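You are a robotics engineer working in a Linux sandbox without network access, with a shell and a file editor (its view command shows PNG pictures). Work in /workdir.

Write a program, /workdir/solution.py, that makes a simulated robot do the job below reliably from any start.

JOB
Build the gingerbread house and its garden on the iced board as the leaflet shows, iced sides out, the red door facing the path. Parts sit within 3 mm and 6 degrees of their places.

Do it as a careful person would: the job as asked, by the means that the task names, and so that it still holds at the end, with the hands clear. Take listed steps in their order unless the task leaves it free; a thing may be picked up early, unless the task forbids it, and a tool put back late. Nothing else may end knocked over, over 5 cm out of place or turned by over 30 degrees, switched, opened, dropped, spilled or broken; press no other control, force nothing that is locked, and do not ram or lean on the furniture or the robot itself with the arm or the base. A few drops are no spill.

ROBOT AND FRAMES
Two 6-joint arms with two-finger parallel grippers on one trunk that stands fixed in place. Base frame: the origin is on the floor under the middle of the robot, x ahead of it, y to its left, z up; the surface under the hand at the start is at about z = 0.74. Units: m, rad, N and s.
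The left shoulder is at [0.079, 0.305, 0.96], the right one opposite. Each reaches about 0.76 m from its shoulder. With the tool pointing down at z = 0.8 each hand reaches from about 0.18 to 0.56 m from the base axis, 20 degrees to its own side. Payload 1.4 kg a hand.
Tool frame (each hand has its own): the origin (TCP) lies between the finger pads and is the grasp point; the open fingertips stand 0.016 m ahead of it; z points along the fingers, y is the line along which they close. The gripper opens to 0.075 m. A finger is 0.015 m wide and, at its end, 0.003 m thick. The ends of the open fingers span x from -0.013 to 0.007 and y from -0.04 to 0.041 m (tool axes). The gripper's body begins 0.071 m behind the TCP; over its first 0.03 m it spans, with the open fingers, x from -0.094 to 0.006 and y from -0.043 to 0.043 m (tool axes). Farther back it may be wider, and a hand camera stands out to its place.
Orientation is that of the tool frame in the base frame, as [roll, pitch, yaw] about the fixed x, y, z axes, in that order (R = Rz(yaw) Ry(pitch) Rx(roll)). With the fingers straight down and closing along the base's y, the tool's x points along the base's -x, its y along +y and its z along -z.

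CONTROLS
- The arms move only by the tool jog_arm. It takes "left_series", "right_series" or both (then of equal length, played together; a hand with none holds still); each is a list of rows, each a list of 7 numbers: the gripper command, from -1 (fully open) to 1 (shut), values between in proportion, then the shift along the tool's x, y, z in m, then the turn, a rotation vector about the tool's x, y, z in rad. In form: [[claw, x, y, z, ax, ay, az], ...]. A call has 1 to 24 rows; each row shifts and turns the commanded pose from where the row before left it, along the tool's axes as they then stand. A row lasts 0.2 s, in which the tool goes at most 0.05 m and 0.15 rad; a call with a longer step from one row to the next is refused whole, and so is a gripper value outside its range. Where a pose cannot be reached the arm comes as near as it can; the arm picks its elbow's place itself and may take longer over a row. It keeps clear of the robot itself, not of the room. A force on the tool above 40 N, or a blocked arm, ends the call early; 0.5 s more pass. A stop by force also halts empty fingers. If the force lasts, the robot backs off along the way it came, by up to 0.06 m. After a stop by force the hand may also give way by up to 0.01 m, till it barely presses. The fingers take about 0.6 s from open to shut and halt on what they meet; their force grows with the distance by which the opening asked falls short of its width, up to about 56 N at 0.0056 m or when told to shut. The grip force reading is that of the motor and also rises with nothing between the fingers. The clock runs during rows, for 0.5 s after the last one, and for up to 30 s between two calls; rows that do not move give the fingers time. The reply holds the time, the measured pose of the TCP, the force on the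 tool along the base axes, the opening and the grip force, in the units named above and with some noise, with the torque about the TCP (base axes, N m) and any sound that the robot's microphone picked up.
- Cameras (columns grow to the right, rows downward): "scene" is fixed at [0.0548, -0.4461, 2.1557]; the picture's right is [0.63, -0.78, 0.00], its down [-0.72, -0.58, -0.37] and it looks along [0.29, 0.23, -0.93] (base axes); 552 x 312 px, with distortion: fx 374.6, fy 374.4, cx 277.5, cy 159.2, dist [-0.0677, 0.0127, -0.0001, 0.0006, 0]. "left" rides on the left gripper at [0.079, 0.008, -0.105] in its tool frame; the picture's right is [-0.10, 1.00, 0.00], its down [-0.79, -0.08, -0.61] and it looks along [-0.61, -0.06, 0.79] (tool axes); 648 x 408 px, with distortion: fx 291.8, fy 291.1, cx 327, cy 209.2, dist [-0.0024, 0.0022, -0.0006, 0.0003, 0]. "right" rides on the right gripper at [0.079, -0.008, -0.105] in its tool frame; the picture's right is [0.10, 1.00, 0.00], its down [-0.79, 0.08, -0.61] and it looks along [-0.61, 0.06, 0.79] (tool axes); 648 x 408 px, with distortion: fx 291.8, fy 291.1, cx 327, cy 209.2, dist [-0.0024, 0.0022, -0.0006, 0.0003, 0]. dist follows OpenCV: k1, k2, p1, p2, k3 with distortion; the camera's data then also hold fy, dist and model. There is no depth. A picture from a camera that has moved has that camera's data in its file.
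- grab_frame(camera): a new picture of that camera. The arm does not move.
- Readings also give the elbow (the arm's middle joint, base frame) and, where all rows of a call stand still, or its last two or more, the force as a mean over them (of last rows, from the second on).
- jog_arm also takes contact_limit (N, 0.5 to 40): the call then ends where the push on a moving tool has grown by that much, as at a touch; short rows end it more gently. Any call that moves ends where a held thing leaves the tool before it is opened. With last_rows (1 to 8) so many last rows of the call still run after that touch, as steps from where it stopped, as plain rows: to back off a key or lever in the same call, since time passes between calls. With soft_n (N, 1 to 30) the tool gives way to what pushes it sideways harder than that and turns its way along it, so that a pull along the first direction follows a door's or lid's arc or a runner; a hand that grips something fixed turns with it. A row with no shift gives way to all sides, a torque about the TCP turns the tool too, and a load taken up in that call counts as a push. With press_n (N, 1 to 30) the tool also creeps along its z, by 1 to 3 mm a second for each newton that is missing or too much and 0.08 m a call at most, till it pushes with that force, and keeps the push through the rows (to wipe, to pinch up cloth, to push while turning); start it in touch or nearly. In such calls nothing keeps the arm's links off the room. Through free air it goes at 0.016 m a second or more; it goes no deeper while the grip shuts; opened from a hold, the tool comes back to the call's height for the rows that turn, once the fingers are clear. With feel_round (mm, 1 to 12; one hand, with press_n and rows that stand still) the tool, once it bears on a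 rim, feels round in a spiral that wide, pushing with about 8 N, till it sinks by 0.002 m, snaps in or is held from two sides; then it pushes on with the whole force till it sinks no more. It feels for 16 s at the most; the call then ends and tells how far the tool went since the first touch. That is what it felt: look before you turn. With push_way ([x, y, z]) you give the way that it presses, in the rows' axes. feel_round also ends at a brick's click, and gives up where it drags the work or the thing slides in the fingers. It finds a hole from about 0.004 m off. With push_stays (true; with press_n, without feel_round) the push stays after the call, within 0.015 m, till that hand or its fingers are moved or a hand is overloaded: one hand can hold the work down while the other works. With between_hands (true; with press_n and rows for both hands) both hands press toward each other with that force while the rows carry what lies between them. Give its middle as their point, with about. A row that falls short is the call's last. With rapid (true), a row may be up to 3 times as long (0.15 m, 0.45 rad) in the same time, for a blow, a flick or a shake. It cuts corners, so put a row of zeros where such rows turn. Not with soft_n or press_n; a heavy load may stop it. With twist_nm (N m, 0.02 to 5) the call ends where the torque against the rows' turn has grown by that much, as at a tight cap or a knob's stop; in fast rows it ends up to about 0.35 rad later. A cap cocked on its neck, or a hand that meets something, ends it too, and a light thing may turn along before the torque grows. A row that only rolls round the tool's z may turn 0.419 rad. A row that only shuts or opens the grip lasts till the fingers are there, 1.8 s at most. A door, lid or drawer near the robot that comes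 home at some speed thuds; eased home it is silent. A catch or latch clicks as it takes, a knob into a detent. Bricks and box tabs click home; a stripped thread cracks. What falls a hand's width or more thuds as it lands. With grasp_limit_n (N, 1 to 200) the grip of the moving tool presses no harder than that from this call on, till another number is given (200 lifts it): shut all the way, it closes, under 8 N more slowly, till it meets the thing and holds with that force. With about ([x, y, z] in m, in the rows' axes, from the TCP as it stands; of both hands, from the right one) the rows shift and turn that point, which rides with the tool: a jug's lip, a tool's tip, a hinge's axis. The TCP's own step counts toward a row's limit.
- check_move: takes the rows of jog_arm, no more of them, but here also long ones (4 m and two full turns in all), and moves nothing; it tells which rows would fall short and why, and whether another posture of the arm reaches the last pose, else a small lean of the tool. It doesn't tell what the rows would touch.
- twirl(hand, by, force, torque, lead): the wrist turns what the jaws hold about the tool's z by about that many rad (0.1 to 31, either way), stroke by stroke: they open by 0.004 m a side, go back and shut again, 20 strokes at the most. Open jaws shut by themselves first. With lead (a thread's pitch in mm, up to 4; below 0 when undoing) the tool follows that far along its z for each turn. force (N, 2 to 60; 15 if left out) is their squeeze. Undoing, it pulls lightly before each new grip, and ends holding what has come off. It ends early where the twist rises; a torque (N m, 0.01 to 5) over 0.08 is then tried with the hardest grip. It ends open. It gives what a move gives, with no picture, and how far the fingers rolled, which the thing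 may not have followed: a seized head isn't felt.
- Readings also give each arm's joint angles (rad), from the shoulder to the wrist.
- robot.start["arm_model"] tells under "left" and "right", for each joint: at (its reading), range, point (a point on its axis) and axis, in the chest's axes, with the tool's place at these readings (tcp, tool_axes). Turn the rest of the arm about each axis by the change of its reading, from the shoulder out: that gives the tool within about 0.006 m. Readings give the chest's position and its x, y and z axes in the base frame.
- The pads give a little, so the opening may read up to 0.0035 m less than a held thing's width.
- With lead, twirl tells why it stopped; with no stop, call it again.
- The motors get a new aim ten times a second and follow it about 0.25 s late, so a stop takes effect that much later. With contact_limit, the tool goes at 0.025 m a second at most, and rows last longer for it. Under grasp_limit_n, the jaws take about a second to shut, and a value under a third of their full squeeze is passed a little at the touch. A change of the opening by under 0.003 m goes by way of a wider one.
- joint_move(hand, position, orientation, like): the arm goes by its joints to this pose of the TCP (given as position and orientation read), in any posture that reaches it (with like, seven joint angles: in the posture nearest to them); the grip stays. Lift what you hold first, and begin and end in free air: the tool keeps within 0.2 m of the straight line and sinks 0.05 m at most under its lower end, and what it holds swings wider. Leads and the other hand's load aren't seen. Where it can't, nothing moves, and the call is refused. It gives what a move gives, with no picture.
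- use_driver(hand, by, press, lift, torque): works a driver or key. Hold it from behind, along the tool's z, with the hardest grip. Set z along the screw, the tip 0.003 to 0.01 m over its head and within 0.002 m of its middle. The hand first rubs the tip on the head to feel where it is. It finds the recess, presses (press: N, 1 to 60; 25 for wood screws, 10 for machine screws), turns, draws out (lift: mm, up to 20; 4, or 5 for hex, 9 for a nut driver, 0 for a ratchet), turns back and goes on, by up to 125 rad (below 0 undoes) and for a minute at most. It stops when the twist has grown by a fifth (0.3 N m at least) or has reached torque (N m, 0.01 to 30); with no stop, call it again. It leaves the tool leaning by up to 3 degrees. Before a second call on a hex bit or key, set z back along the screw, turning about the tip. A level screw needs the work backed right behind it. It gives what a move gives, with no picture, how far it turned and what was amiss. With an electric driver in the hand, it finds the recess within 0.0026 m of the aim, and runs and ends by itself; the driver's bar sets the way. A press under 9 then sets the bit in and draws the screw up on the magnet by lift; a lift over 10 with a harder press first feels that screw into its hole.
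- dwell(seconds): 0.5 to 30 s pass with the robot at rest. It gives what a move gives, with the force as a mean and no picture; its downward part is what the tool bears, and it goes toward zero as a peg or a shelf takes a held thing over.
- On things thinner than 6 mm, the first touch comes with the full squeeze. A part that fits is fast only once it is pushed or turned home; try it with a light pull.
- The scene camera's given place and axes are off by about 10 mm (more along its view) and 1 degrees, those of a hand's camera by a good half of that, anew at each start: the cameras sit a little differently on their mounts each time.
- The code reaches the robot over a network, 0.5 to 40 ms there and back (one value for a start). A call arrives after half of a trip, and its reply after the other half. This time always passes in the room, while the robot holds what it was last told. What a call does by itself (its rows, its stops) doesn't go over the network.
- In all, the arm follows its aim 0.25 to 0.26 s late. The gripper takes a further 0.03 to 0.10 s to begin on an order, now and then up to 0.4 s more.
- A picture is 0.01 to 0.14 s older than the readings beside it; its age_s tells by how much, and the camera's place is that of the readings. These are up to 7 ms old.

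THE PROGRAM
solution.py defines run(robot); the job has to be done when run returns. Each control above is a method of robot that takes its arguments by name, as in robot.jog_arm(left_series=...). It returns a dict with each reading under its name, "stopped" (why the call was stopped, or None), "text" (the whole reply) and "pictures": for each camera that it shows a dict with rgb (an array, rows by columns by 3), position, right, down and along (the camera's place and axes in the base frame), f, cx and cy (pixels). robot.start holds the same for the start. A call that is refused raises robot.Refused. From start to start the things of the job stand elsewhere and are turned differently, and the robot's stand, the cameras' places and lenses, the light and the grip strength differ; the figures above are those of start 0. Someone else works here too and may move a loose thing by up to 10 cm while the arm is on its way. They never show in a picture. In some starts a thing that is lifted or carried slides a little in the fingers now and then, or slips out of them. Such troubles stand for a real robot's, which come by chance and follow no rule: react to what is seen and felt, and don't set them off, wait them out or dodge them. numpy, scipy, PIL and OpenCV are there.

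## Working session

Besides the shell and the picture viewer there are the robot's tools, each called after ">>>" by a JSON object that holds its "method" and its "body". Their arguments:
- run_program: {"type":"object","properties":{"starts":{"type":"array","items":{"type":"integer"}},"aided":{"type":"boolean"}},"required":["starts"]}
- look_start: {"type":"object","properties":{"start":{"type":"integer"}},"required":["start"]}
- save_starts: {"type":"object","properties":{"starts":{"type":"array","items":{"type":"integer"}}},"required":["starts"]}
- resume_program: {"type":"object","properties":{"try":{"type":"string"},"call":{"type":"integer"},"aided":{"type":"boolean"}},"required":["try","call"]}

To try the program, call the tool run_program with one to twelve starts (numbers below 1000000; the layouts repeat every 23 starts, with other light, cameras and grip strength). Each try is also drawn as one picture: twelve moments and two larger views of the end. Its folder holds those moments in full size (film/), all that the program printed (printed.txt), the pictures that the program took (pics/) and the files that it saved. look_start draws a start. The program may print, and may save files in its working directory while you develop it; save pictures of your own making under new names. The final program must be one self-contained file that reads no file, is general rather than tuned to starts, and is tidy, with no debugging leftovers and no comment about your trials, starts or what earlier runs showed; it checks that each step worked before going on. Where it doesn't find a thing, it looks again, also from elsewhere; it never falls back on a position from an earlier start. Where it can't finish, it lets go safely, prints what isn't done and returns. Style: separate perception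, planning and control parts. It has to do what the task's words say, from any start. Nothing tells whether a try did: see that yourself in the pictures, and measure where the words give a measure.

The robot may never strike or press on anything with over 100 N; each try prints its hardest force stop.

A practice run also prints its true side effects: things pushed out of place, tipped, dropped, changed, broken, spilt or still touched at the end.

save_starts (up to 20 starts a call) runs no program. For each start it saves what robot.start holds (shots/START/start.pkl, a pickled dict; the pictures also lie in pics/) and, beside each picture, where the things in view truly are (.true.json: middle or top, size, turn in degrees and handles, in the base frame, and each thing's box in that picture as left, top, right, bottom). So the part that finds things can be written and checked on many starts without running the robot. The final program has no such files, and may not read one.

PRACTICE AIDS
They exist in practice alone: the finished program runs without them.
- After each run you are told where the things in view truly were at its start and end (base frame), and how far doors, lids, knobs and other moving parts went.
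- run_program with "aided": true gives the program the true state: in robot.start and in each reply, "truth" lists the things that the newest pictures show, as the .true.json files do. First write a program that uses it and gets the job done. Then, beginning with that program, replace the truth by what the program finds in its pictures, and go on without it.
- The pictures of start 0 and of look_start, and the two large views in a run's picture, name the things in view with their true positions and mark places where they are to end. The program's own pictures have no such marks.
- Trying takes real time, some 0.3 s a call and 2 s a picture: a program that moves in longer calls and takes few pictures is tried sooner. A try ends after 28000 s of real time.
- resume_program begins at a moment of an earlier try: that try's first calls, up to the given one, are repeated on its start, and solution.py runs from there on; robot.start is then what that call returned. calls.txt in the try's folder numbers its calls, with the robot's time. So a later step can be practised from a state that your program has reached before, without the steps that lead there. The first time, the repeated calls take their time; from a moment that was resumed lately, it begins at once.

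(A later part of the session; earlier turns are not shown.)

```bash
cd /workdir && cat src/40_vision.py
```

```text
# ============================================================================
# Perception: draw the model, and move it until its edges meet the picture's
# ============================================================================

NEAR = 0.01
HIDDEN = list(PAINT).index("hidden")
TABLE = list(PAINT).index("table")
COLOURS = np.array(list(PAINT.values()), np.float32)


def spread(counts):
    """For runs of the given lengths: each item's run, and its place in it."""
    run = np.repeat(np.arange(len(counts)), counts)
    return run, np.arange(len(run)) - (np.cumsum(counts) - counts)[run]


def clip_near(starts, ends, owners):
    """Cut the faces' edges off at the camera's near plane."""
    keep = (starts[:, 2] > NEAR) | (ends[:, 2] > NEAR)
    starts, ends, owners = starts[keep], ends[keep], owners[keep]
    swap = (starts[:, 2] <= NEAR)[:, None]
    starts, ends = np.where(swap, ends, starts), np.where(swap, starts, ends)
    cut = np.flatnonzero(ends[:, 2] <= NEAR)
    if len(cut) == 0:
        return starts, ends, owners
    a, b = starts[cut], ends[cut]
    ends[cut] = a + (b - a) * ((NEAR - a[:, 2]) / (b[:, 2] - a[:, 2]))[:, None]
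    anchor = np.zeros((owners.max() + 1, 3))
    anchor[owners[cut]] = ends[cut]
    return np.r_[starts, ends[cut]], np.r_[ends, anchor[owners[cut]]], np.r_[owners, owners[cut]]


def rasterise(starts, ends, owners, planes, lens, size):
    """Index of the nearest face at each pixel; face 0 is the backdrop."""
    width, height = size
    starts, ends, owners = clip_near(starts, ends, owners)
    a, b = (p[:, :2] / p[:, 2:] * lens[:2] + lens[2:] for p in (starts, ends))
    top = np.clip(np.ceil(np.minimum(a[:, 1], b[:, 1])), 0, height).astype(int)
    bottom = np.clip(np.ceil(np.maximum(a[:, 1], b[:, 1])), 0, height).astype(int)
    edge, step = spread(bottom - top)
    row, a, b = top[edge] + step, a[edge], b[edge]
    cross = a[:, 0] + (row - a[:, 1]) / (b[:, 1] - a[:, 1]) * (b[:, 0] - a[:, 0])
    column = np.clip(np.ceil(cross), 0, width).astype(np.int64)
    order = np.sort((owners[edge].astype(np.int64) << 24) | (row << 12) | column)
    face, row, left = order[::2] >> 24, (order[::2] >> 12) & 4095, order[::2] & 4095
    length = (order[1::2] & 4095) - left
    plane = planes[face]
    nearness = (plane[:, 0] * (left - lens[2]) / lens[0]
                + plane[:, 1] * (row - lens[3]) / lens[1] + plane[:, 2])
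    first = ((np.clip(nearness, 0, 200) * 2 ** 30).astype(np.int64) << 16) | face
    slope = (np.clip(plane[:, 0] / lens[0], -200, 200) * 2 ** 30).astype(np.int64) << 16
    before = np.cumsum(length) - length
    count = np.arange(length.sum())
    keys = np.repeat(first - slope * before, length) + np.repeat(slope, length) * count
    buffer = np.zeros(width * height, np.int64)
    np.maximum.at(buffer, np.repeat(row * width + left - before, length) + count, keys)
    return (buffer & 65535).astype(np.int32).reshape(height, width)


def scaled_lens(lens, scale):
    return np.r_[lens[:2] * scale, (lens[2:] + 0.5) * scale - 0.5]


class Drawing:
    """The bodies as a camera would see them, drawn at twice the resolution."""

    def __init__(self, view, shrink):
        to_camera = inverse(view.camera.pose)
        self.lens = scaled_lens(view.lens, 1 / shrink)
        self.size = (view.size[0] // shrink, view.size[1] // shrink)
        up = to_camera[:3, 2]
        planes = [[up / (up @ apply(to_camera, (0, 0, TABLE_Z)))]]
        paints, bodies, rises = [[TABLE]], [[-1]], [[1.0]]
        starts, ends, owners, total = [], [], [], 1
        for index, body in enumerate(view.bodies):
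            shape, pose = body.shape, to_camera @ body.pose
            normals = shape.normals @ pose[:3, :3].T
            reach = np.sum(normals * apply(pose, shape.centres), axis=1)
            shown = (reach < -1e-5)[shape.owners]
            starts.append(apply(pose, shape.starts[shown]))
            ends.append(apply(pose, shape.ends[shown]))
            owners.append(shape.owners[shown] + total)
            planes.append(normals / np.minimum(reach, -1e-5)[:, None])
            paints.append(shape.paints)
            bodies.append(np.full(len(reach), index))
            rises.append(normals @ up)
            total += len(reach)
        self.planes, self.paints, self.bodies, self.rises = map(
            np.concatenate, (planes, paints, bodies, rises))
        self.faces = rasterise(
            *map(np.concatenate, (starts, ends, owners)), self.planes,
            scaled_lens(self.lens, 2), (2 * self.size[0], 2 * self.size[1]))

    def paint(self, photo, learn):
        """Colour the faces; with learn, as their insides look in the photo."""
        light = np.interp(self.rises, (-1, 0, 1), (0.35, 0.62, 1.0))
        colours = COLOURS[self.paints] * light[:, None]
        if learn:
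            faces = self.faces.astype(np.float32)
            kernel = np.ones((7, 7), np.uint8)
            inside = (cv2.erode(faces, kernel) == cv2.dilate(faces, kernel))[::2, ::2]
            face, seen = self.faces[::2, ::2][inside], photo[inside]
            area = np.bincount(face, minlength=len(colours))[:, None]
            sums = np.stack([np.bincount(face, seen[:, c], len(colours)) for c in range(3)], 1)
            weight = np.sqrt(area) * (self.paints != HIDDEN)[:, None]
            gain = (((sums / np.maximum(area, 1) * weight).sum(axis=0) + 1)
                    / ((colours * weight).sum(axis=0) + 1))
            self.gain = np.clip(gain, 0.5, 1.6)
            colours = colours * self.gain
            trust = np.where(np.abs(sums - area * colours).max(axis=1, keepdims=True)
                             < 90 * area, 1.0, 0.0)
            colours = (sums * trust + 4 * colours) / (area * trust + 4)
        picture = colours.astype(np.float32)[self.faces]
        return cv2.resize(picture, self.size, interpolation=cv2.INTER_AREA)

    def rays(self):
        """Each pixel's line of sight, and the inverse depth of what it meets."""
        grid = np.stack(np.meshgrid(*map(np.arange, self.size)), axis=-1) - 0.25
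        rays = np.dstack([(grid - self.lens[2:]) / self.lens[:2], np.ones(grid.shape[:2])])
        return rays, np.sum(rays * self.planes[self.faces[::2, ::2]], axis=2)

    def nearest_face(self, pixels, normals):
        """The face in front at each edge pixel, and its point in the camera's axes."""
        rays = np.c_[(pixels - self.lens[2:]) / self.lens[:2], np.ones(len(pixels))]
        best, face = np.full(len(pixels), 0.2), np.zeros(len(pixels), int)
        for side in (-1.0, 0.0, 1.0):
            fine = np.rint((pixels + side * normals) * 2 + 0.5).astype(int)
            here = self.faces[fine[:, 1], fine[:, 0]]
            nearness = np.sum(self.planes[here] * (rays + np.c_[
                side * normals / self.lens[:2], np.zeros(len(pixels))]), axis=1)
            closer = (nearness > best) & (here > 0)
            best, face = np.where(closer, nearness, best), np.where(closer, here, face)
        return face, rays / best[:, None]


class View:
    """A picture freed of distortion, with its camera and the bodies it may show."""

    def __init__(self, picture, camera, bodies):
        self.camera, self.bodies, self.limbs = camera, list(bodies), None
        self.lens = np.array([picture["f"], picture.get("fy", picture["f"]),
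                              picture["cx"], picture["cy"]], float)
        fx, fy, cx, cy = self.lens
        matrix = np.array([[fx, 0, cx], [0, fy, cy], [0, 0, 1]])
        rgb = np.asarray(picture["rgb"], np.float32)
        self.size = (rgb.shape[1], rgb.shape[0])
        maps = cv2.initUndistortRectifyMap(
            matrix, np.asarray(picture.get("dist", np.zeros(5)), float), None, matrix,
            self.size, cv2.CV_32FC1)
        self.photo = cv2.remap(rgb, *maps, cv2.INTER_CUBIC, borderMode=cv2.BORDER_REPLICATE)

    def but(self, **changes):
        view = copy.copy(self)
        vars(view).update(changes)
        return view

    def shrunk(self, shrink):
        size = (self.size[0] // shrink, self.size[1] // shrink)
        return cv2.resize(self.photo[:size[1] * shrink, :size[0] * shrink], size,
                          interpolation=cv2.INTER_AREA)

    def project(self, points):
        seen = apply(inverse(self.camera.pose), points)
        return seen[..., :2] / np.maximum(seen[..., 2:], NEAR) * self.lens[:2] + self.lens[2:]


def edge_pixels(picture, allowed):
    """Ridge pixels of the colour gradient, thinned out, with their normals."""
    gx, gy = (cv2.Sobel(picture, cv2.CV_32F, dx, 1 - dx, scale=0.125) for dx in (1, 0))
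    xx, xy, yy = (cv2.transform(g, np.ones((1, 3))) for g in (gx * gx, gx * gy, gy * gy))
    strength = np.sqrt(xx + yy)
    rows, columns = np.nonzero((strength > 7) & allowed)
    xx, xy, yy = (cv2.blur(g, (3, 3))[rows, columns] for g in (xx, xy, yy))
    angle = 0.5 * np.arctan2(2 * xy, xx - yy)
    normals = np.c_[np.cos(angle), np.sin(angle)]
    dx, dy = np.rint(normals).astype(int).T
    here = strength[rows, columns]
    keep = ((here >= strength[rows + dy, columns + dx]) & (here > strength[rows - dy, columns - dx])
            & (np.hypot(xx - yy, 2 * xy) > 0.6 * (xx + yy)))
    rows, columns, normals = rows[keep], columns[keep], normals[keep]
    pick = np.unique((rows // 3) * 1000 + columns // 3, return_index=True)[1]
    return np.c_[columns[pick], rows[pick]].astype(float), normals[pick]


def unshaded(picture):
    """Shadows change brightness but not hue, so brightness is made to count less."""
    return cv2.transform(np.log(np.maximum(picture, 0) + 30), 260 * (np.eye(3) - 0.2))


def slopes(picture, pixels, normals, reach):
    """Colour gradient along each normal, in steps of half a pixel."""
    along = np.arange(-2 * reach - 1, 2 * reach + 2) / 2
    total = 0
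    for side in (-0.8, 0.8):
        base = pixels + side * normals[:, ::-1] * (1, -1)
        grid = (base[:, None] + along[None, :, None] * normals[:, None]).astype(np.float32)
        total = total + cv2.remap(picture, grid, None, cv2.INTER_LINEAR,
                                  borderMode=cv2.BORDER_REPLICATE)
    return (total[:, 2:] - total[:, :-2]) / 2


class Edges:
    """Model edges in one view, each with its likeness to the photo along its normal."""

    WINDOW = 3

    def __init__(self, view, wanted, shrink, reach=0, learn=False):
        drawing, photo = Drawing(view, shrink), view.shrunk(shrink) if reach else None
        model = cv2.GaussianBlur(drawing.paint(photo, learn), (0, 0), 0.9)
        is_wanted = np.array([body in wanted for body in view.bodies] + [False])
        coarse = drawing.faces[::2, ::2]
        allowed = cv2.dilate(is_wanted[drawing.bodies][coarse].astype(np.uint8), np.ones((3, 3))) > 0
        allowed &= cv2.dilate((drawing.paints == HIDDEN)[coarse].astype(np.uint8), np.ones((7, 7))) == 0
        allowed[:4], allowed[-4:], allowed[:, :4], allowed[:, -4:] = False, False, False, False
        pixels, normals = edge_pixels(model, allowed)
        face, points = drawing.nearest_face(pixels, normals)
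        keep = is_wanted[drawing.bodies[face]]
        self.view, self.shrink, self.reach, self.lens = view, shrink, reach, drawing.lens
        self.pixels, self.normals, self.points = pixels[keep], normals[keep], points[keep]
        self.bodies = drawing.bodies[face[keep]]
        self.likeness = np.zeros((0, 4 * reach + 1))
        if len(self.pixels) and reach:
            self.likeness = self.compare(unshaded(model), unshaded(cv2.GaussianBlur(photo, (0, 0), 0.6)))

    def compare(self, model, photo):
        pattern = slopes(model, self.pixels, self.normals, self.WINDOW)
        seen = slopes(photo, self.pixels, self.normals, self.WINDOW + self.reach)
        taper = np.hanning(pattern.shape[1] + 4)[2:-2].astype(np.float32)
        windows = np.lib.stride_tricks.sliding_window_view
        product = np.einsum("nsck,nkc->ns", windows(seen, len(taper), axis=1),
                            pattern * taper[:, None])
        own = (np.sum(pattern ** 2, axis=2) @ taper)[:, None]
        other = windows(np.sum(seen ** 2, axis=2), len(taper), axis=1) @ taper
        return product / np.sqrt(own * (other + 0.06 * own + 20) + 1e-6)

    def pull(self, pose):
        """Shift of each edge along its normal, if it were nudged along with this frame."""
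        x, y, z = self.points.T
        nx, ny = (self.normals * self.lens[:2]).T
        to_frame = inverse(pose) @ self.view.camera.pose
        force = np.c_[nx / z, ny / z, -(nx * x + ny * y) / z ** 2] @ to_frame[:3, :3].T
        return np.c_[force, np.cross(apply(to_frame, self.points), force)]

    def jacobian(self, free):
        """Shift of each edge along its normal for a nudge of each free body."""
        columns = []
        for body in free:
            carried = np.array([other.rides_on(body) for other in self.view.bodies], float)
            sign = carried[self.bodies] - self.view.camera.rides_on(body)
            columns.append(self.pull(body.pose) * sign[:, None])
        return np.hstack(columns)

    def information(self, bodies, pose):
        """What the edges of these bodies tell about a nudge of them all."""
        rows = (self.pull(pose) * np.sqrt(self.worth())[:, None])[self.of(bodies)]
        return rows.T @ rows

    def of(self, bodies):
        return np.array([body in bodies for body in self.view.bodies])[self.bodies]

    def worth(self):
        """Each edge's weight; the many edges of one body share their errors."""
        return 2.0 / (1 + np.bincount(self.bodies)[self.bodies] / 40)

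    def found(self):
        middle = 2 * self.reach
        return self.likeness[:, middle - 2:middle + 3].max(axis=1) > 0.7


class Belief:
    """The joint uncertainty of all that is estimated; each thing holds its own mean."""

    def __init__(self):
        self.slots = {}
        self.covariance = np.zeros((0, 0))

    def rows(self, things):
        return np.concatenate([self.slots[thing] for thing in things])

    def about(self, things):
        rows = self.rows(things)
        return self.covariance[np.ix_(rows, rows)]

    def doubt(self, thing, sigma, pivot=None):
        """Forget what was learnt of a thing and give it this uncertainty."""
        if thing not in self.slots:
            self.slots[thing] = len(self.covariance) + np.arange(len(sigma))
            self.covariance = np.pad(self.covariance, (0, len(sigma)))
        self.covariance[self.slots[thing]] = self.covariance[:, self.slots[thing]] = 0
        self.loosen(thing, sigma, pivot)

    def loosen(self, thing, sigma, pivot=None):
        """Add uncertainty, in the thing's own axes or in those of a pivot's pose."""
        rows, root = self.slots[thing], np.diag(sigma)
        if pivot is not None:
            local = inverse(thing.pose) @ pivot
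            axes = local[:3, :3]
            root = np.block([[axes, np.cross(local[:3, 3], axes.T).T], [0 * axes, axes]]) @ root
        self.covariance[np.ix_(rows, rows)] += root @ root.T

    def loosen_together(self, steps):
< truncated lines 303-330 >
...0, 0), (1, 1)))
    rows = np.arange(len(merit))[:, None]
    best = np.zeros(root.shape[1])
    for scale in (1.0, 1.0, 1.0, 0.5, 0.3, 0.15):
        draws = best + scale * rng.standard_normal((300, len(best)))
        draws[0] = best
        moves = (jacobian @ centre)[:, None] + (jacobian @ root) @ draws.T
        index = np.clip(np.rint(2 * (moves + reach)).astype(int) + 1, 0, soft.shape[1] - 1)
        best = draws[np.argmax(soft[rows, index].sum(axis=0) - 0.5 * np.sum(draws ** 2, axis=1))]
    return centre + root @ best


def solve_step(edge_sets, free, centre, covariance, search):
    """One nudge of all free bodies; returns it with its covariance."""
    information = np.linalg.inv(covariance)
    jacobian = np.vstack([edges.jacobian(free) for edges in edge_sets])
    likeness = np.vstack([edges.likeness for edges in edge_sets])
    worth = np.concatenate([edges.worth() for edges in edge_sets])
    if len(likeness) < 5:
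        return centre, covariance
    reach = edge_sets[0].reach
    merit = np.clip(likeness, 0, 1) ** 3
    step = best_guess(merit, jacobian, centre, covariance, reach) if search else 0 * centre
    before, here, after = likeness[:, :-2], likeness[:, 1:-1], likeness[:, 2:]
    peak = np.where((here > before) & (here >= after) & (here > 0.5), merit[:, 1:-1], 0)
    place = (np.arange(1, likeness.shape[1] - 1) - 2 * reach
             + 0.5 * (after - before) / np.maximum(2 * here - before - after, 1e-6)) / 2
    rows = np.arange(len(likeness))
    for width in (3.0, 2.2, 1.6, 1.2, 1.0, 0.8, 0.8):
        miss = place - (jacobian @ step)[:, None]
        weights = peak / (1 + (miss / width) ** 2) ** 2
        choice = weights.argmax(axis=1)
        weight = weights[rows, choice] * worth
        hessian = information + (jacobian * weight[:, None]).T @ jacobian
        step = np.linalg.solve(hessian, information @ centre
                               + jacobian.T @ (weight * np.where(weight > 0, place[rows, choice], 0)))
    return step, np.linalg.inv(hessian)


def uncertain(belief, views, wanted):
    """The estimated bodies on which the wanted ones' places in the views depend."""
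    ends = list(wanted) + [view.camera for view in views]
    return [thing for thing in belief.slots if any(end.rides_on(thing) for end in ends)]


# Stages of a fit: shrink factor, reach in pixels, search, learn the colours.
ROUGH = ((4, 12, True, False), (2, 6, False, False), (1, 4, False, True), (1, 3, False, True))
NORMAL = ((2, 8, True, False), (1, 4, False, True), (1, 3, False, True))
FINE = ((1, 6, True, True), (1, 3, False, True))


class Fit:
    """The poses at which the wanted bodies match all the views; accept() adopts them."""

    def __init__(self, belief, views, wanted, stages=NORMAL):
        self.belief, self.views = belief, views
        self.free = uncertain(belief, views, wanted)
        means = [body.local for body in self.free]
        for shrink, reach, search, learn in stages:
            self.edges = [Edges(view, wanted, shrink, reach, learn) for view in views]
            centre = np.concatenate([offset(b.local, mean) for b, mean in zip(self.free, means)])
            step, self.covariance = solve_step(
                self.edges, self.free, centre, belief.about(self.free), search)
            for body, part in zip(self.free, step.reshape(-1, 6)):
                body.move(part)
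        self.step = np.concatenate([offset(mean, b.local) for b, mean in zip(self.free, means)])
        for body, mean in zip(self.free, means):
            body.local = mean

    def accept(self):
        self.belief.update(self.free, self.step, self.covariance)

    def finds(self, bodies):
        """Which of the bodies' edges were found: by the hand that holds them, and by others."""
        own, fair = [np.zeros(0, bool)], [np.zeros(0, bool)]
        for edges in self.edges:
            held = all(body.parent is edges.view.camera.parent for body in bodies)
            (own if held else fair).append(edges.found()[edges.of(bodies)])
        return np.concatenate(own), np.concatenate(fair)

    def agreement(self, bodies):
        """Number of the bodies' edges in sight, and the share of them that was found.

        A hand's own camera sees its load only edge-on, so another view counts first."""
        own, fair = self.finds(bodies)
        found = fair if len(fair) >= 40 else np.r_[own, fair]
        return len(found), found.sum() / max(len(found), 1)

    def merit(self, bodies):
        own, fair = self.finds(bodies)
        return np.sum(fair - 0.4) + 0.5 * np.sum(own - 0.4)


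def hues(colours, brightness=0.1):
    red, green, blue = np.moveaxis(np.log(np.maximum(colours, 0) + 25), -1, 0)
    return np.stack([red - green, blue - green, brightness * (red + green)], axis=-1).astype(np.float32)


class Ground:
    """A view spread out over the table, for finding things that lie anywhere on it."""

    LOW, HIGH = np.array([0.1, -0.8]), np.array([0.95, 0.8])

    def __init__(self, view, cell):
        self.view, self.cell = view, cell
        grid = self.grid(self.LOW, self.HIGH)
        pixels = view.project(grid).astype(np.float32)
        free = (Drawing(view, 1).faces[::2, ::2] == 0).astype(np.uint8)
        self.valid = cv2.remap(cv2.erode(free, np.ones((5, 5))), pixels, None,
                               cv2.INTER_NEAREST).astype(np.float32)
        colours = self.features(view.photo, pixels)
        greens = colours[(self.valid > 0) & (colours[..., 0] < -0.12)]
        table = np.median(greens, axis=0) if len(greens) else 0
        self.colours = (colours - table).astype(np.float32) * self.valid[..., None]

    def grid(self, low, high):
        x, y = np.meshgrid(*(np.arange(a, b, self.cell) for a, b in zip(low, high)))
        return np.stack([x, y, np.full(x.shape, TABLE_Z + 0.015)], axis=-1)

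    @staticmethod
    def features(picture, pixels):
        flat = cv2.remap(picture, pixels, None, cv2.INTER_LINEAR, borderMode=cv2.BORDER_REPLICATE)
        return hues(cv2.GaussianBlur(flat, (0, 0), 1.0), 0.2)

    def likeness(self, body, members, radius):
        """For each cell, how like the body in its present turn the things there are."""
        middle, eye = body.pose[:3, 3], self.view.camera.pose[:3, 3]
        along = (middle - eye) / norm(middle - eye)
        right = np.cross(along, (0.01, 0, 1))
        right /= norm(right)
        camera = Body("", local=frame(eye, np.c_[right, np.cross(along, right), along]))
        focus = 45 * norm(middle - eye) / radius
        view = self.view.but(camera=camera, bodies=members, size=(128, 128),
                             lens=np.array([focus, focus, 64, 64]))
        drawing = Drawing(view, 1)
        half = int(radius / self.cell)
        pixels = view.project(self.grid(middle[:2] - half * self.cell,
                                        middle[:2] + (half + 0.5) * self.cell)).astype(np.float32)
        pattern = self.features(drawing.paint(None, False), pixels)
        pattern -= self.features(np.tile(COLOURS[TABLE], (2, 2, 1)), pixels)
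        shape = cv2.remap((drawing.faces[::2, ::2] > 0).astype(np.uint8), pixels, None, cv2.INTER_NEAREST)
        mask = cv2.dilate(shape, np.ones((9, 9))).astype(np.float32)

        def overlap(field, kernel):
            return cv2.filter2D(field, -1, kernel.astype(np.float32), borderType=cv2.BORDER_CONSTANT)

        own = np.sum(pattern ** 2, axis=2)
        product = sum(overlap(self.colours[..., c], pattern[..., c]) for c in range(3))
        return 2 * product / (overlap(np.sum(self.colours ** 2, axis=2), mask)
                              + 0.8 * overlap(self.valid, own) + 0.2 * own.sum() + 1e-6)

    def peaks(self, body, members, radius, yaws, count, within=np.inf):
        """The likeliest poses of the body, turned by one of the yaws and shifted."""
        home, scores = body.local, []
        for yaw in yaws:
            body.local = frame(home[:3, 3], rot((0, 0, yaw)) @ home[:3, :3])
            scores.append(self.likeness(body, members, radius))
        body.local = home
        cells = self.grid(self.LOW, self.HIGH)[..., :2]
        best = np.where(np.linalg.norm(cells - home[:2, 3], axis=2) < within, np.max(scores, axis=0), 0)
        found = []
        for _ in range(count):
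            cell = np.unravel_index(best.argmax(), best.shape)
            yaw = yaws[np.argmax([score[cell] for score in scores])]
            found.append((best[cell], frame(np.r_[cells[cell], home[2, 3]], rot((0, 0, yaw)) @ home[:3, :3])))
            best[np.linalg.norm(cells - cells[cell], axis=2) < 0.6 * radius] = 0
        return found

    def candidates(self, body, members, radius, yaws):
        """Search all the table, then again near each find, from where it looks different."""
        home, found = body.local, []
        for _, pose in self.peaks(body, members, radius, yaws[::2], 3):
            body.local = frame(pose[:3, 3], home[:3, :3])
            found += self.peaks(body, members, radius, yaws, 1, 0.6 * radius)
        body.local = home
        return sorted(found, key=lambda find: -find[0])


@functools.lru_cache(maxsize=None)
def patches(shape):
    """Small patches all over a shape: their middles, their normals times area, their hues in light and shade."""
    extent, parts = np.ptp(shape.corners, axis=0), []
    cell = min(np.sqrt(extent[0] * extent[2] / 130), 0.006)
    size = 4 * int(extent.max() / cell + 3)
    for axes in [turn(x=k * 90 * DEG) for k in range(4)] + [turn(y=k * 90 * DEG) for k in (-1, 1)]:
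        camera = Body("", local=shifts(shape.middle) @ axes @ shift(z=-2.0))
        drawing = Drawing(types.SimpleNamespace(
            camera=camera, bodies=[Body("", shape)], size=(size, size),
            lens=np.array([8 / cell, 8 / cell, size / 2, size / 2])), 1)
        (rays, nearness), faces = drawing.rays(), drawing.faces[::2, ::2]
        solid = (faces > 0)[..., None]
        fields = np.dstack([rays / np.maximum(nearness, 0.1)[..., None], COLOURS[drawing.paints[faces]], solid])
        sums = (fields * solid).reshape(size // 4, 4, size // 4, 4, 7).mean(axis=(1, 3)).reshape(-1, 7)
        sums = sums[sums[:, 6] > 0.3]
        means = sums / sums[:, 6:]
        parts.append(np.c_[apply(camera.pose, means[:, :3]), np.outer(sums[:, 6], -axes[:3, 2]) * cell ** 2,
                           hues(0.65 * means[:, 3:6]), hues(0.3 * means[:, 3:6])])
    return np.split(np.concatenate(parts).astype(np.float32), 4, axis=1)


class Surprise:
    """What a view shows that the model does not explain, for finding a piece by its colours."""

    SPREAD = 0.16

    def __init__(self, view, piece, shrink):
        view = view.but(bodies=[body for body in view.bodies if body is not piece])
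        drawing, photo = Drawing(view, shrink), view.shrunk(shrink)
        model = drawing.paint(photo, True)
        seen, expected = (hues(cv2.GaussianBlur(p, (0, 0), 1.0) / drawing.gain) for p in (photo, model))
        surprise = cv2.erode(self.distance(seen, expected).clip(0, 2.5), np.ones((3, 3)))
        self.rays, nearness = drawing.rays()
        self.fields = np.dstack([seen, surprise, nearness]).astype(np.float32)
        self.to_camera, self.lens = inverse(view.camera.pose), drawing.lens.astype(np.float32)

    def distance(self, hue, other):
        return np.sum((hue - other) ** 2, axis=-1) / self.SPREAD ** 2

    def at(self, points):
        """Hue and surprise at points in the camera's axes, and whether they are in sight."""
        depth = np.maximum(points[..., 2], NEAR)
        u, v = ((points[..., k] / depth * self.lens[k] + self.lens[2 + k] + 0.5).astype(np.int32) for k in (0, 1))
        height, width = self.fields.shape[:2]
        fields = self.fields[v.clip(0, height - 1), u.clip(0, width - 1)]
        in_sight = (u >= 0) & (u < width) & (v >= 0) & (v < height) & (fields[..., 4] * (depth - 0.006) < 1)
        return fields[..., :3], fields[..., 3], in_sight & (depth > 0.04)

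    def blobs(self, shape, spot, count=2):
        """Points on the known things, behind the largest surprises near a spot in the colours of a piece."""
        hue, surprise, nearness = np.split(self.fields, (3, 4), axis=2)
        points = apply(inverse(self.to_camera), self.rays / np.maximum(nearness, 0.8))
        likely = np.exp(-np.sum(((points - spot) / (0.13, 0.13, 0.09)) ** 2, axis=2))
        unlike = np.min([self.distance(hue, own) for own in patches(shape)[2][::8]], axis=0)
        weights = likely * (likely > 0.02) * np.maximum(surprise[..., 0] - unlike - 0.3, 0) ** 2
        chosen = np.flatnonzero(weights)
        if len(chosen) == 0:
            return []
        points, weights = points.reshape(-1, 3)[chosen], weights.ravel()[chosen]
        seeds, radius, found = points[::len(points) // 300 + 1], 0.5 * np.ptp(shape.corners, axis=0).max(), []
        near = np.linalg.norm(seeds[:, None] - points, axis=2) < radius
        while len(found) < count and weights.any():
            members = near[np.argmax(near @ weights)]
            found.append(np.average(points[members], axis=0, weights=weights[members] + 1e-9))
            weights = weights * ~members
        return found

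    def score(self, shape, poses):
        """For each pose, how much of the surprise a piece there would explain."""
        middles, areas, lit, shaded = patches(shape)
        poses, scores = (self.to_camera @ poses).astype(np.float32), []
        areas = areas * np.sum(poses[0, :3, 3] ** 2)
        for part in np.array_split(poses, len(poses) // 300 + 1):
            axes = part[:, :3, :3].transpose(0, 2, 1)
            points = middles @ axes + part[:, None, :3, 3]
            facing = np.maximum(-np.sum((areas @ axes) * points, axis=2), 0) / np.sum(points ** 2, axis=2) ** 1.5
            hue, surprise, in_sight = self.at(points)
            unlike = np.minimum(self.distance(hue, lit), self.distance(hue, shaded) + 0.2)
            scores.append(np.sum(facing * in_sight * (surprise - unlike.clip(0, 4)), axis=1))
        return np.concatenate(scores)


def hunt(surprises, shape, poses, pivot, sigma, count=3):
    """The few poses, near the given ones, at which a piece best explains the surprises."""
    rng = np.random.default_rng(0)
    for scale, keep in ((1.0, 24), (0.6, 12), (0.35, 6), (0.2, count), (0, count)):
        scores = sum(surprise.score(shape, poses) for surprise in surprises)
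        corners, best = poses[:, :3, :3] @ shape.corners.T + poses[:, :3, 3:], []
        while len(best) < keep and np.isfinite(scores).any():
            best.append(scores.argmax())
            scores[np.abs(corners - corners[best[-1]]).max(axis=(1, 2)) < 0.008] = -np.inf
        if scale:
            steps = np.r_[np.zeros((1, 6)), scale * sigma * rng.standard_normal((60, 6))]
            pivots = poses[best] @ shifts(shape.middle) if pivot is None else [pivot] * len(best)
            poses = np.concatenate([hub @ nudges(steps) @ inverse(hub) @ pose for hub, pose in zip(pivots, poses[best])])
    return poses[best]
```

```bash
cd /workdir && cat src/55_world.py src/70_motion.py
```

```text
# ============================================================================
# The world: what is believed to be where, and how pictures correct it
# ============================================================================

FACING = turn(z=-90 * DEG)
FURNITURE = Boxes(np.array([shift(0.6, 0, TABLE_Z - 0.2), shift(0.0, 0, 0.775), shift(0, 0, 1.3)]),
                  np.array([(0.7, 1.2, 0.2), (0.15, 0.42, 0.11), (0.06, 0.06, 0.5)]))
ON_TABLE = np.array([0.05, 0.05, 0.0007, 0.002, 0.002, 0.12])
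SEATED = np.array([0.0007, 0.0004, 0.0006, 0.012, 0.006, 0.008])
TIPPED = np.array([0.0003, 0.0003, 0, 0.04, 0, 0])
IN_HAND = np.array([0.002, 0.0008, 0.002, 0.025, 0.04, 0.025])    # in the tool's axes
CREEP = np.array([0.0006, 0.00015, 0.0006, 0.005, 0.02, 0.005])
SLIDE = np.array([0.009, 0.0005, 0.009, 0.02, 0.25, 0.02])
SWIVELS = shift(z=0.006) @ turns(1, np.array([-0.3, -0.15, 0.15, 0.3])) @ shift(z=-0.006)  # round the pads
ROLLS = {"stick": np.array([0, 0, 0, 0.4, 0, 0]), "cane": np.array([0, 0, 0, 0, 0, 0.12])}
STRAY = np.array([0.005, 0.005, 0.005, 0.1, 0.1, 0.1])
TURNINGS = nudges(np.c_[np.zeros((700, 3)), Rotation.random(700, random_state=1).as_rotvec()])
YAWS = turns(2, np.arange(0, 360, 10) * DEG)
UNSEEN = Boxes(shift(0.55, 0, 0.78)[None], np.array([(0.3, 0.75, 0.1)]))  # where things not yet found may be


class World:
    def __init__(self, start):
        self.belief = Belief()
        self.arms = [Arm(name, start, self.belief) for name in SIDES]
        self.overhead = Body("scene camera", local=read_camera(start["pictures"]["scene"]))
        self.belief.doubt(self.overhead, (0.008, 0.008, 0.015, 0.015, 0.015, 0.015))
        self.board = Body("board", board_shape(), local=shift(0.5, 0, BOARD_Z) @ FACING)
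        self.leaflet = Body("leaflet", leaflet_shape(),
                            local=shift(0.7, 0, TABLE_Z) @ FACING @ turn(x=-27 * DEG))
        self.racks = [Body(name, rack_shape(name), local=shift(0.5, 0, RACK_Z) @ FACING) for name in RACKS]
        self.pieces = [Body(kind, SHAPES[kind], rack, seat)
                       for rack in self.racks for kind, seat in RACKS[rack.name]]
        self.homes = {piece: Place(piece.parent, piece.name, piece.name, piece.local) for piece in self.pieces}
        self.stands = {}  # where each piece was last taken from
        self.strays = set()  # the pieces that are neither in a place nor in a hand
        self.places = leaflet_steps(self.board)
        self.unknown = [self.board, self.leaflet] + self.racks
        for piece in self.pieces:
            self.belief.doubt(piece, SEATED)

    def other(self, arm):
        return self.arms[arm is self.arms[0]]

    def on(self, support):
        """A thing and the pieces that it carries."""
        return [support] + [piece for piece in self.pieces if piece.parent is support]

    def things(self):
        return [body for body in [self.board, self.leaflet] + self.racks + self.pieces
                if not any(body.rides_on(missing) for missing in self.unknown)]

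    def limbs(self):
        return [body for arm in self.arms for body in arm.bodies()]

    def bodies(self):
        return self.things() + self.limbs()

    def obstacles(self, without=()):
        """All that stands on the table."""
        held = [arm.held for arm in self.arms]
        boxes = [body.boxes() for body in self.things() if body not in held and body not in without]
        return Boxes.join([FURNITURE] + boxes + [UNSEEN] * any(
            body in self.unknown for body in [self.board] + self.racks))

    def around(self, arm):
        return Boxes.join([self.obstacles(), self.other(arm).boxes()])

    def jostle(self, piece, sigma, pivot=None):
        """A piece has been handled: it is known only this well, and a round one may have rolled."""
        self.belief.doubt(piece, sigma, pivot)
        self.belief.loosen(piece, ROLLS.get(piece.name, np.zeros(6)))

    def rattle(self, piece):
        """A piece may have tipped or rolled as far as its slot lets it."""
        self.belief.loosen(piece, ROLLS.get(piece.name, TIPPED))

    def sway(self, angle=0.012):
        """The house has been touched: its gables may have tipped in their slots, taking the rest along."""
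        steps = {}
        for place in self.places:
            if place.piece is not None and place.kind in HOUSE:
                height, foot, pose = HOUSE[place.kind], shifts(place.pose[:3, 3] - (0, 0, 0.005)), place.piece.local
                move = shift(y=angle * height) if height else foot @ turn(x=-angle) @ inverse(foot)
                steps[place.piece] = offset(pose, move @ pose)
        if steps:
            self.belief.loosen_together(steps)

    def swayed(self, place):
        """By how much the gables have tipped away from the robot, where a wall or a roof is to meet them."""
        if place.kind not in ("wall", "roof") or place.support is not self.board:
            return 0.0
        spot = (0, 0, HOUSE[place.kind])
        return sum((apply(gable.piece.local, spot) - apply(gable.pose, spot))[1]
                   for gable in self.places if "gable" in gable.kind and gable.piece) / 2

    def claim(self, piece):
        """Note the place that a piece has been found in, or else what it has come to rest on."""
        self.strays.add(piece)
        for support in self.racks + [self.board]:
            if piece.boxes().gap(support.boxes()) < 0.004:
                piece.attach(support)
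        for place in self.places + [self.homes[piece]]:
            if place.piece in (None, piece) and place.bears(piece):
                self.strays.discard(piece)
                place.piece = piece
                piece.attach(place.support)
            elif place.piece is piece:
                place.piece = None

    def lose(self, piece):
        piece.attach(None)
        if piece not in self.unknown:
            self.unknown.append(piece)
        for place in self.places:
            if place.piece is piece:
                place.piece = None


class Eyes:
    """Takes pictures and fits the world to them."""

    def __init__(self, robot, world):
        self.robot, self.world, self.belief = robot, world, world.belief

    def view(self, arm=None):
        name = arm.name if arm else "scene"
        picture = self.robot.grab_frame(camera=name)["pictures"][name]
        if arm:
            arm.take_picture(picture)
        return View(picture, arm.camera if arm else self.world.overhead, self.world.bodies())

    def kept(self, view):
        """The view in a form that stays good when the arms move on."""
        return view.but(camera=Body("", parent=Body(""), local=view.camera.pose),
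                        limbs=[Body(body.name, body.shape, local=body.pose) for body in self.world.limbs()])

    def renewed(self, views):
        return [view.but(bodies=self.world.things() + (view.limbs or self.world.limbs())) for view in views]

    def fit(self, views, wanted, stages):
        return Fit(self.belief, self.renewed(views), wanted, stages)

    def match(self, views, wanted, judged, stages, share=0.5, edges=25):
        """Fit the wanted bodies; adopt the result if the judged ones agree with the views."""
        fit = self.fit(views, wanted, stages)
        count, found = fit.agreement(judged)
        if count >= edges and found >= share:
            fit.accept()
            return True
        return False

    def surprises(self, views, piece, shrink=2):
        return [Surprise(view, piece, shrink) for view in self.renewed(views)]

    def choose(self, views, piece, others, guesses, sigma, pivot, beat, share):
        """Adopt the best of the fits that start from these poses of a piece, if it is good."""
        home, covariance, merits = piece.local, self.belief.covariance.copy(), []

        def suppose(pose):
            piece.put(pose)
            self.world.jostle(piece, sigma, pivot)

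        for pose in guesses:
            suppose(pose)
            merits.append(self.fit(views, [piece] + others, NORMAL).merit([piece]))
        if max(merits) > beat:
            suppose(guesses[np.argmax(merits)])
            if self.match(views, [piece] + others, [piece], NORMAL, share):
                return True
        piece.local, self.belief.covariance = home, covariance
        return False

    def has_slid(self, views, piece, others, plain, pivot):
        """Look for a piece elsewhere in its plane, and adopt a pose that does clearly better than the plain fit."""
        local = inverse(pivot) @ piece.pose
        slides = nudges(SLIDE * np.random.default_rng(0).standard_normal((2000, 6)))
        guesses = np.r_[pivot @ SWIVELS @ local,
                        hunt(self.surprises(views, piece), piece.shape, pivot @ slides @ local, pivot, SLIDE / 4)]
        beat = max(plain.merit([piece]), 0) + 0.12 * plain.agreement([piece])[0] + 8
        return self.choose(views, piece, others, guesses, IN_HAND, pivot, beat, 0.65)

    def track(self, views, piece, others, stages):
        """Measure a held piece, which may have slid, along with other bodies; tell whether it was made out."""
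        tool = piece.parent.pose
        self.belief.loosen(piece, CREEP, tool)
        plain = self.fit(views, [piece] + others, stages)
        count, found = plain.agreement([piece])
        if found < (0.78 if stages is NORMAL else 0.68) and self.has_slid(views, piece, others, plain, tool):
            return True
        if found > 0.45 or others and plain.agreement(others)[1] > 0.6:
            plain.accept()
        return count >= 25 and found >= 0.5

    def review(self, views):
        """Measure all that is built; returns how well each piece in sight agrees with the views."""
        built = self.world.on(self.world.board)
        self.world.sway(0.02)
        for piece in built[1:]:
            self.belief.loosen(piece, SEATED)
        fit = self.fit(views, built, NORMAL)
        count, found = fit.agreement(built[:1])
        if count < 80 or found < 0.5:
            return {}
        fit.accept()
        agreements = {piece: fit.agreement([piece]) for piece in built[1:]}
        shares = {piece: found for piece, (count, found) in agreements.items() if count >= 50}
        for piece, share in shares.items():
            if share < 0.72 and self.has_slid(views, piece, [], fit, piece.pose @ shifts(piece.shape.middle)):
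                shares[piece] = 0.72
        return shares

    def calibrate(self, arm, view):
        """Where the hand's camera sits, from the fingers that it sees."""
        return self.match([view], arm.fingers, arm.fingers, ROUGH)

    def find(self, view, body, share=0.45):
        """Search the table for the board, the leaflet or a rack."""
        world, home = self.world, body.local
        if body not in world.unknown:
            world.unknown.append(body)
        members = world.on(body)
        body.local = frame(home[:3, 3], rot((0, 0, -np.pi / 2 - heading(home))) @ home[:3, :3])
        ground = Ground(view.but(bodies=world.bodies()), 0.005)
        radius = 0.36 if body is world.leaflet else 0.22
        world.unknown.remove(body)
        for likeness, pose in ground.candidates(body, members, radius, np.arange(-60, 61, 7.5) * DEG):
            body.local = pose
            self.belief.doubt(body, (0.05, 0.05, 0.02, 0.05, 0.1, 0.1) if body is world.leaflet else ON_TABLE)
            if likeness > 0.4 and self.match([view], members, members, ROUGH, share, 80):
                return True
        body.local = home
        world.unknown.append(body)
        return False

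    def find_stray(self, views, piece, spot):
        """Search the views for a piece that lies, leans or stands somewhere near a spot."""
        world, shape, rng = self.world, piece.shape, np.random.default_rng(0)
        surprises, home = self.surprises(views, piece, 1), world.homes[piece]
        rolls = np.arange(0, 360, 30) if piece.name == "stick" else np.array([-90, 90])
        flat, upright = ((YAWS[:, None] @ turns(0, angles * DEG)).reshape(-1, 4, 4)
                         for angles in (rolls, np.array([-60, -30, 0, 30, 60])))
        guesses = [piece.pose, home.support.pose @ home.pose, world.stands.get(piece, piece.pose)] + [
            world.board.pose @ way.pose for place in world.places
            if place.kind == piece.name and place.piece is None for way in place.ways_in()[:2]]
        sights = []
        for view, surprise in zip(views, surprises):
            sights += [(blob, view.camera.pose[:3, 3] - blob) for blob in surprise.blobs(shape, spot)
                       if all(norm(blob - other) > 0.02 for other, _ in sights)]
        for (blob, back), (turnings, highest) in itertools.product(
                sights[:4], ((flat, 0.008), (upright, 0.045), (TURNINGS, 0.045))):
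            size = (4000 // len(turnings), len(turnings))
            middles = (blob + rng.uniform(0, highest, size + (1,)) * back / back[2]
                       + rng.normal(0, (0.01, 0.01, 0.002), size + (3,)))
            poses = (shifts(middles) @ turnings @ shifts(-shape.middle)).reshape(-1, 4, 4)
            guesses += list(hunt(surprises, shape, poses, None, STRAY * 1.5))
        world.unknown.remove(piece)
        if self.choose(views, piece, [], guesses, STRAY, None, 25, 0.6):
            world.claim(piece)
            return True
        world.unknown.append(piece)
        return False


# ============================================================================
# Control: moving soft arms with friction in their joints
# ============================================================================

FRICTION = np.array([0.005, 0.014, 0.009, 0.0095, 0.008, 0.007])  # lag of each joint, rad
GENTLE, UNLIMITED = 8.0, 200.0  # limits on the squeeze, N
STRAIN = 0.055  # a tool that lags by this much pushes with some 10 N


def in_rows(start, goals):
    """Poses that lead through the goals in steps short enough for a row."""
    poses = [start]
    for goal in goals:
        step = offset(poses[-1], goal)
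        poses += list(between(poses[-1], goal, int(max(norm(step[:3]) / 0.045, norm(step[3:]) / 0.14)) + 1))
    return poses[1:]


class Drive:
    """Moves one arm. Joints lag their command by their friction, which it makes up for."""

    def __init__(self, robot, world, arm, drives):
        self.robot, self.world, self.arm, self.drives = robot, world, arm, drives
        self.command = arm.read_pose(arm.joints)
        self.grip = float(1 - 2 * min(arm.opening / FULL_OPENING, 1))
        self.droop = np.zeros(6)
        self.limit = UNLIMITED

    def send(self, postures, grip=None, **options):
        """Command the postures, one a row, and then a row in which only the grip may change."""
        grip = self.grip if grip is None else grip
        poses = in_rows(self.command, self.arm.read_pose(postures))
        poses.append(poses[-1])
        while poses:
            poses = self.play(poses[:24], grip, options) + poses[24:]

    def play(self, poses, grip, options):
        """One call; returns the poses that remain if a merely light hold has ended it early."""
        rows = [[self.grip] + offset(a, b).tolist() for a, b in zip([self.command] + poses, poses)]
        rows[-1][0] = grip
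        try:
            reply = self.robot.jog_arm(**{self.arm.name + "_series": rows}, **options)
        except self.robot.Refused as refusal:
            raise Stuck("the %s arm would not move: %s" % (self.arm.name, refusal))
        self.grip = grip
        for arm in self.world.arms:
            arm.take_reading(reply)
        self.command, cut_short = poses[-1], "out of reach" in reply["text"]
        for drive in self.drives.values() if reply["stopped"] or cut_short else ():
            drive.regain()
        if any(arm.has_dropped() for arm in self.world.arms):
            raise Stuck("a piece has slipped out of the fingers")
        if cut_short:
            raise Stuck("the %s arm cannot get there" % self.arm.name)
        if not reply["stopped"]:
            return []
        if "held thing" not in reply["stopped"]:
            raise Stuck("the %s arm was stopped: %s" % (self.arm.name, reply["stopped"]))
        nearest = np.argmin([norm(offset(self.command, pose) * np.repeat((1, 0.2), 3)) for pose in poses])
        return in_rows(self.command, poses[nearest:])

    def regain(self):
        """Set the command anew to where the arm is, after a call that may have left it elsewhere."""
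        arm = self.arm
        self.command = arm.read_pose(arm.joints)
        with contextlib.suppress(self.robot.Refused):
            arm.take_reading(self.robot.joint_move(
                hand=arm.name, position=self.command[:3, 3].tolist(), like=arm.angles,
                orientation=Rotation.from_matrix(self.command[:3, :3]).as_euler("xyz").tolist()))

    def lag(self):
        return self.arm.read_joints(self.command) - self.arm.joints - self.droop

    def learn(self, change):
        """After a free move, what lag is not friction is droop; a stretched arm lags for other reasons."""
        moved = (np.abs(change) > 0.012) & (self.arm.joints[2] > 0.7)
        self.droop += 0.25 * moved * np.clip(self.lag() - FRICTION * np.sign(change), -0.012, 0.012)

    def leg(self, a, b, obstacles):
        """Postures for the rows from a to b: slow near things, and towards both ends."""
        line = joint_line(a, b, 0.02)
        done = np.abs(line - a).max(axis=1)
        pace = np.minimum(np.interp(self.arm.boxes(line).gap(obstacles), (0.005, 0.035), (0.025, 0.09)),
                          0.025 + 0.7 * np.minimum(done, done[-1] - done))
        rows = np.r_[0, np.cumsum(2 * np.diff(done) / (pace[1:] + pace[:-1]))]
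        shares = np.interp(np.linspace(0, rows[-1], int(rows[-1]) + 2)[1:], rows, np.linspace(0, 1, len(line)))
        return a + np.outer(shares, b - a) + self.droop + FRICTION * np.clip((b - a) / 0.003, -1, 1)

    def travel(self, path):
        """Go through postures in the free air."""
        obstacles = self.world.around(self.arm)
        legs = [(a, b) for a, b in zip([self.arm.joints] + path, path) if np.abs(b - a).max() > 0.002]
        if legs:
            self.send(np.concatenate([self.leg(a, b, obstacles) for a, b in legs]))
            self.learn(legs[-1][1] - legs[-1][0])

    def glide(self, *goals, pace=0.012, free=True, load=0.0):
        """Move the true tool straight through poses nearby, by the pace in each row."""
        arm, poses, ways = self.arm, [self.arm.tool.pose], []
        for goal in goals:
            step = offset(poses[-1], goal)
            count = int(max(norm(step[:3]), 0.2 * norm(step[3:])) / pace) + 1
            poses += list(between(poses[-1], goal, count))
            ways += [count] * count
        changes = arm.solve(np.array(poses))
        ways = np.clip(np.diff(changes, axis=0) * np.array(ways)[:, None] / 0.0015, -1, 1)
        backlash = arm.flaws.values[12:] * np.abs(ways) * (np.sign(ways) - arm.slack_side)
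        before, rest = arm.joints, arm.joints + self.droop + load
        self.send(rest + np.r_[0.8 * FRICTION * ways[:1], changes[1:] - changes[0] + backlash + FRICTION * ways])
        if free and len(goals) == 1:
            self.learn(arm.joints - before)

    def settle(self, goal, spots, tolerance, tries=4):
        """Glide until spots on the tool are where the goal puts them; returns by how much they miss.

        A stretched arm tends to overshoot, so less is asked with each try."""
        for attempt in range(tries):
            if misfit(self.arm.tool.pose, goal, spots) < tolerance * (1 + 0.3 * attempt):
                break
            self.glide(goal)
        return misfit(self.arm.tool.pose, goal, spots)

    def draw_back(self):
        self.glide(self.arm.tool.pose @ shift(z=-STAND_OFF), pace=0.008, free=False)

    def jaws(self, width, limit=None):
        """The jaws shake the joints loose, so the arm is first relieved of what it still lags."""
        options = {} if limit in (None, self.limit) else {"grasp_limit_n": limit}
        self.limit = limit or self.limit
        self.send([self.arm.joints + 0.5 * self.droop], float(np.clip(1 - 2 * width / FULL_OPENING, -1, 1)), **options)

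    def prepare(self, width):
        """The jaws step by whole millimetres from where they stand, so they start from shut."""
        self.jaws(0.0, UNLIMITED)
        self.jaws(width)

    def pinch(self, width, firmly):
        """Biscuits shatter under a firm squeeze: on their faces, ask for just a little less than the width,
        and across their edges have the force limited."""
        if firmly or width < SLOT * MM:
            self.jaws((width / MM // 2 * 2 + 0.4 - 2 * firmly) * MM)
        else:
            self.jaws(0.0, GENTLE)
        return self.arm.grips(width)

    def push(self, goal, stride):
        """Glide in strides against a load that the joints give way to; returns the share of the way made."""
        arm, start = self.arm, self.arm.tool.pose
        move, done = offset(start, goal), 0.0
        length = norm(move[:3])
        for _ in range(int(length / stride) + 10):
            if done > length - 0.002 or norm(offset(arm.read_pose(arm.joints), self.command)[:3]) > STRAIN:
                break
            self.press_on(start @ nudge(move * min((done + stride) / length, 1)))
            done = offset(start, arm.tool.pose)[:3] @ move[:3] / length
        return done / length

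    def press_on(self, goal):
        """Glide on, keeping up the force that the joints already bear beyond their friction."""
        lag = self.lag()
        self.glide(goal, pace=0.004, free=False, load=lag - np.clip(lag, -FRICTION, FRICTION))
```

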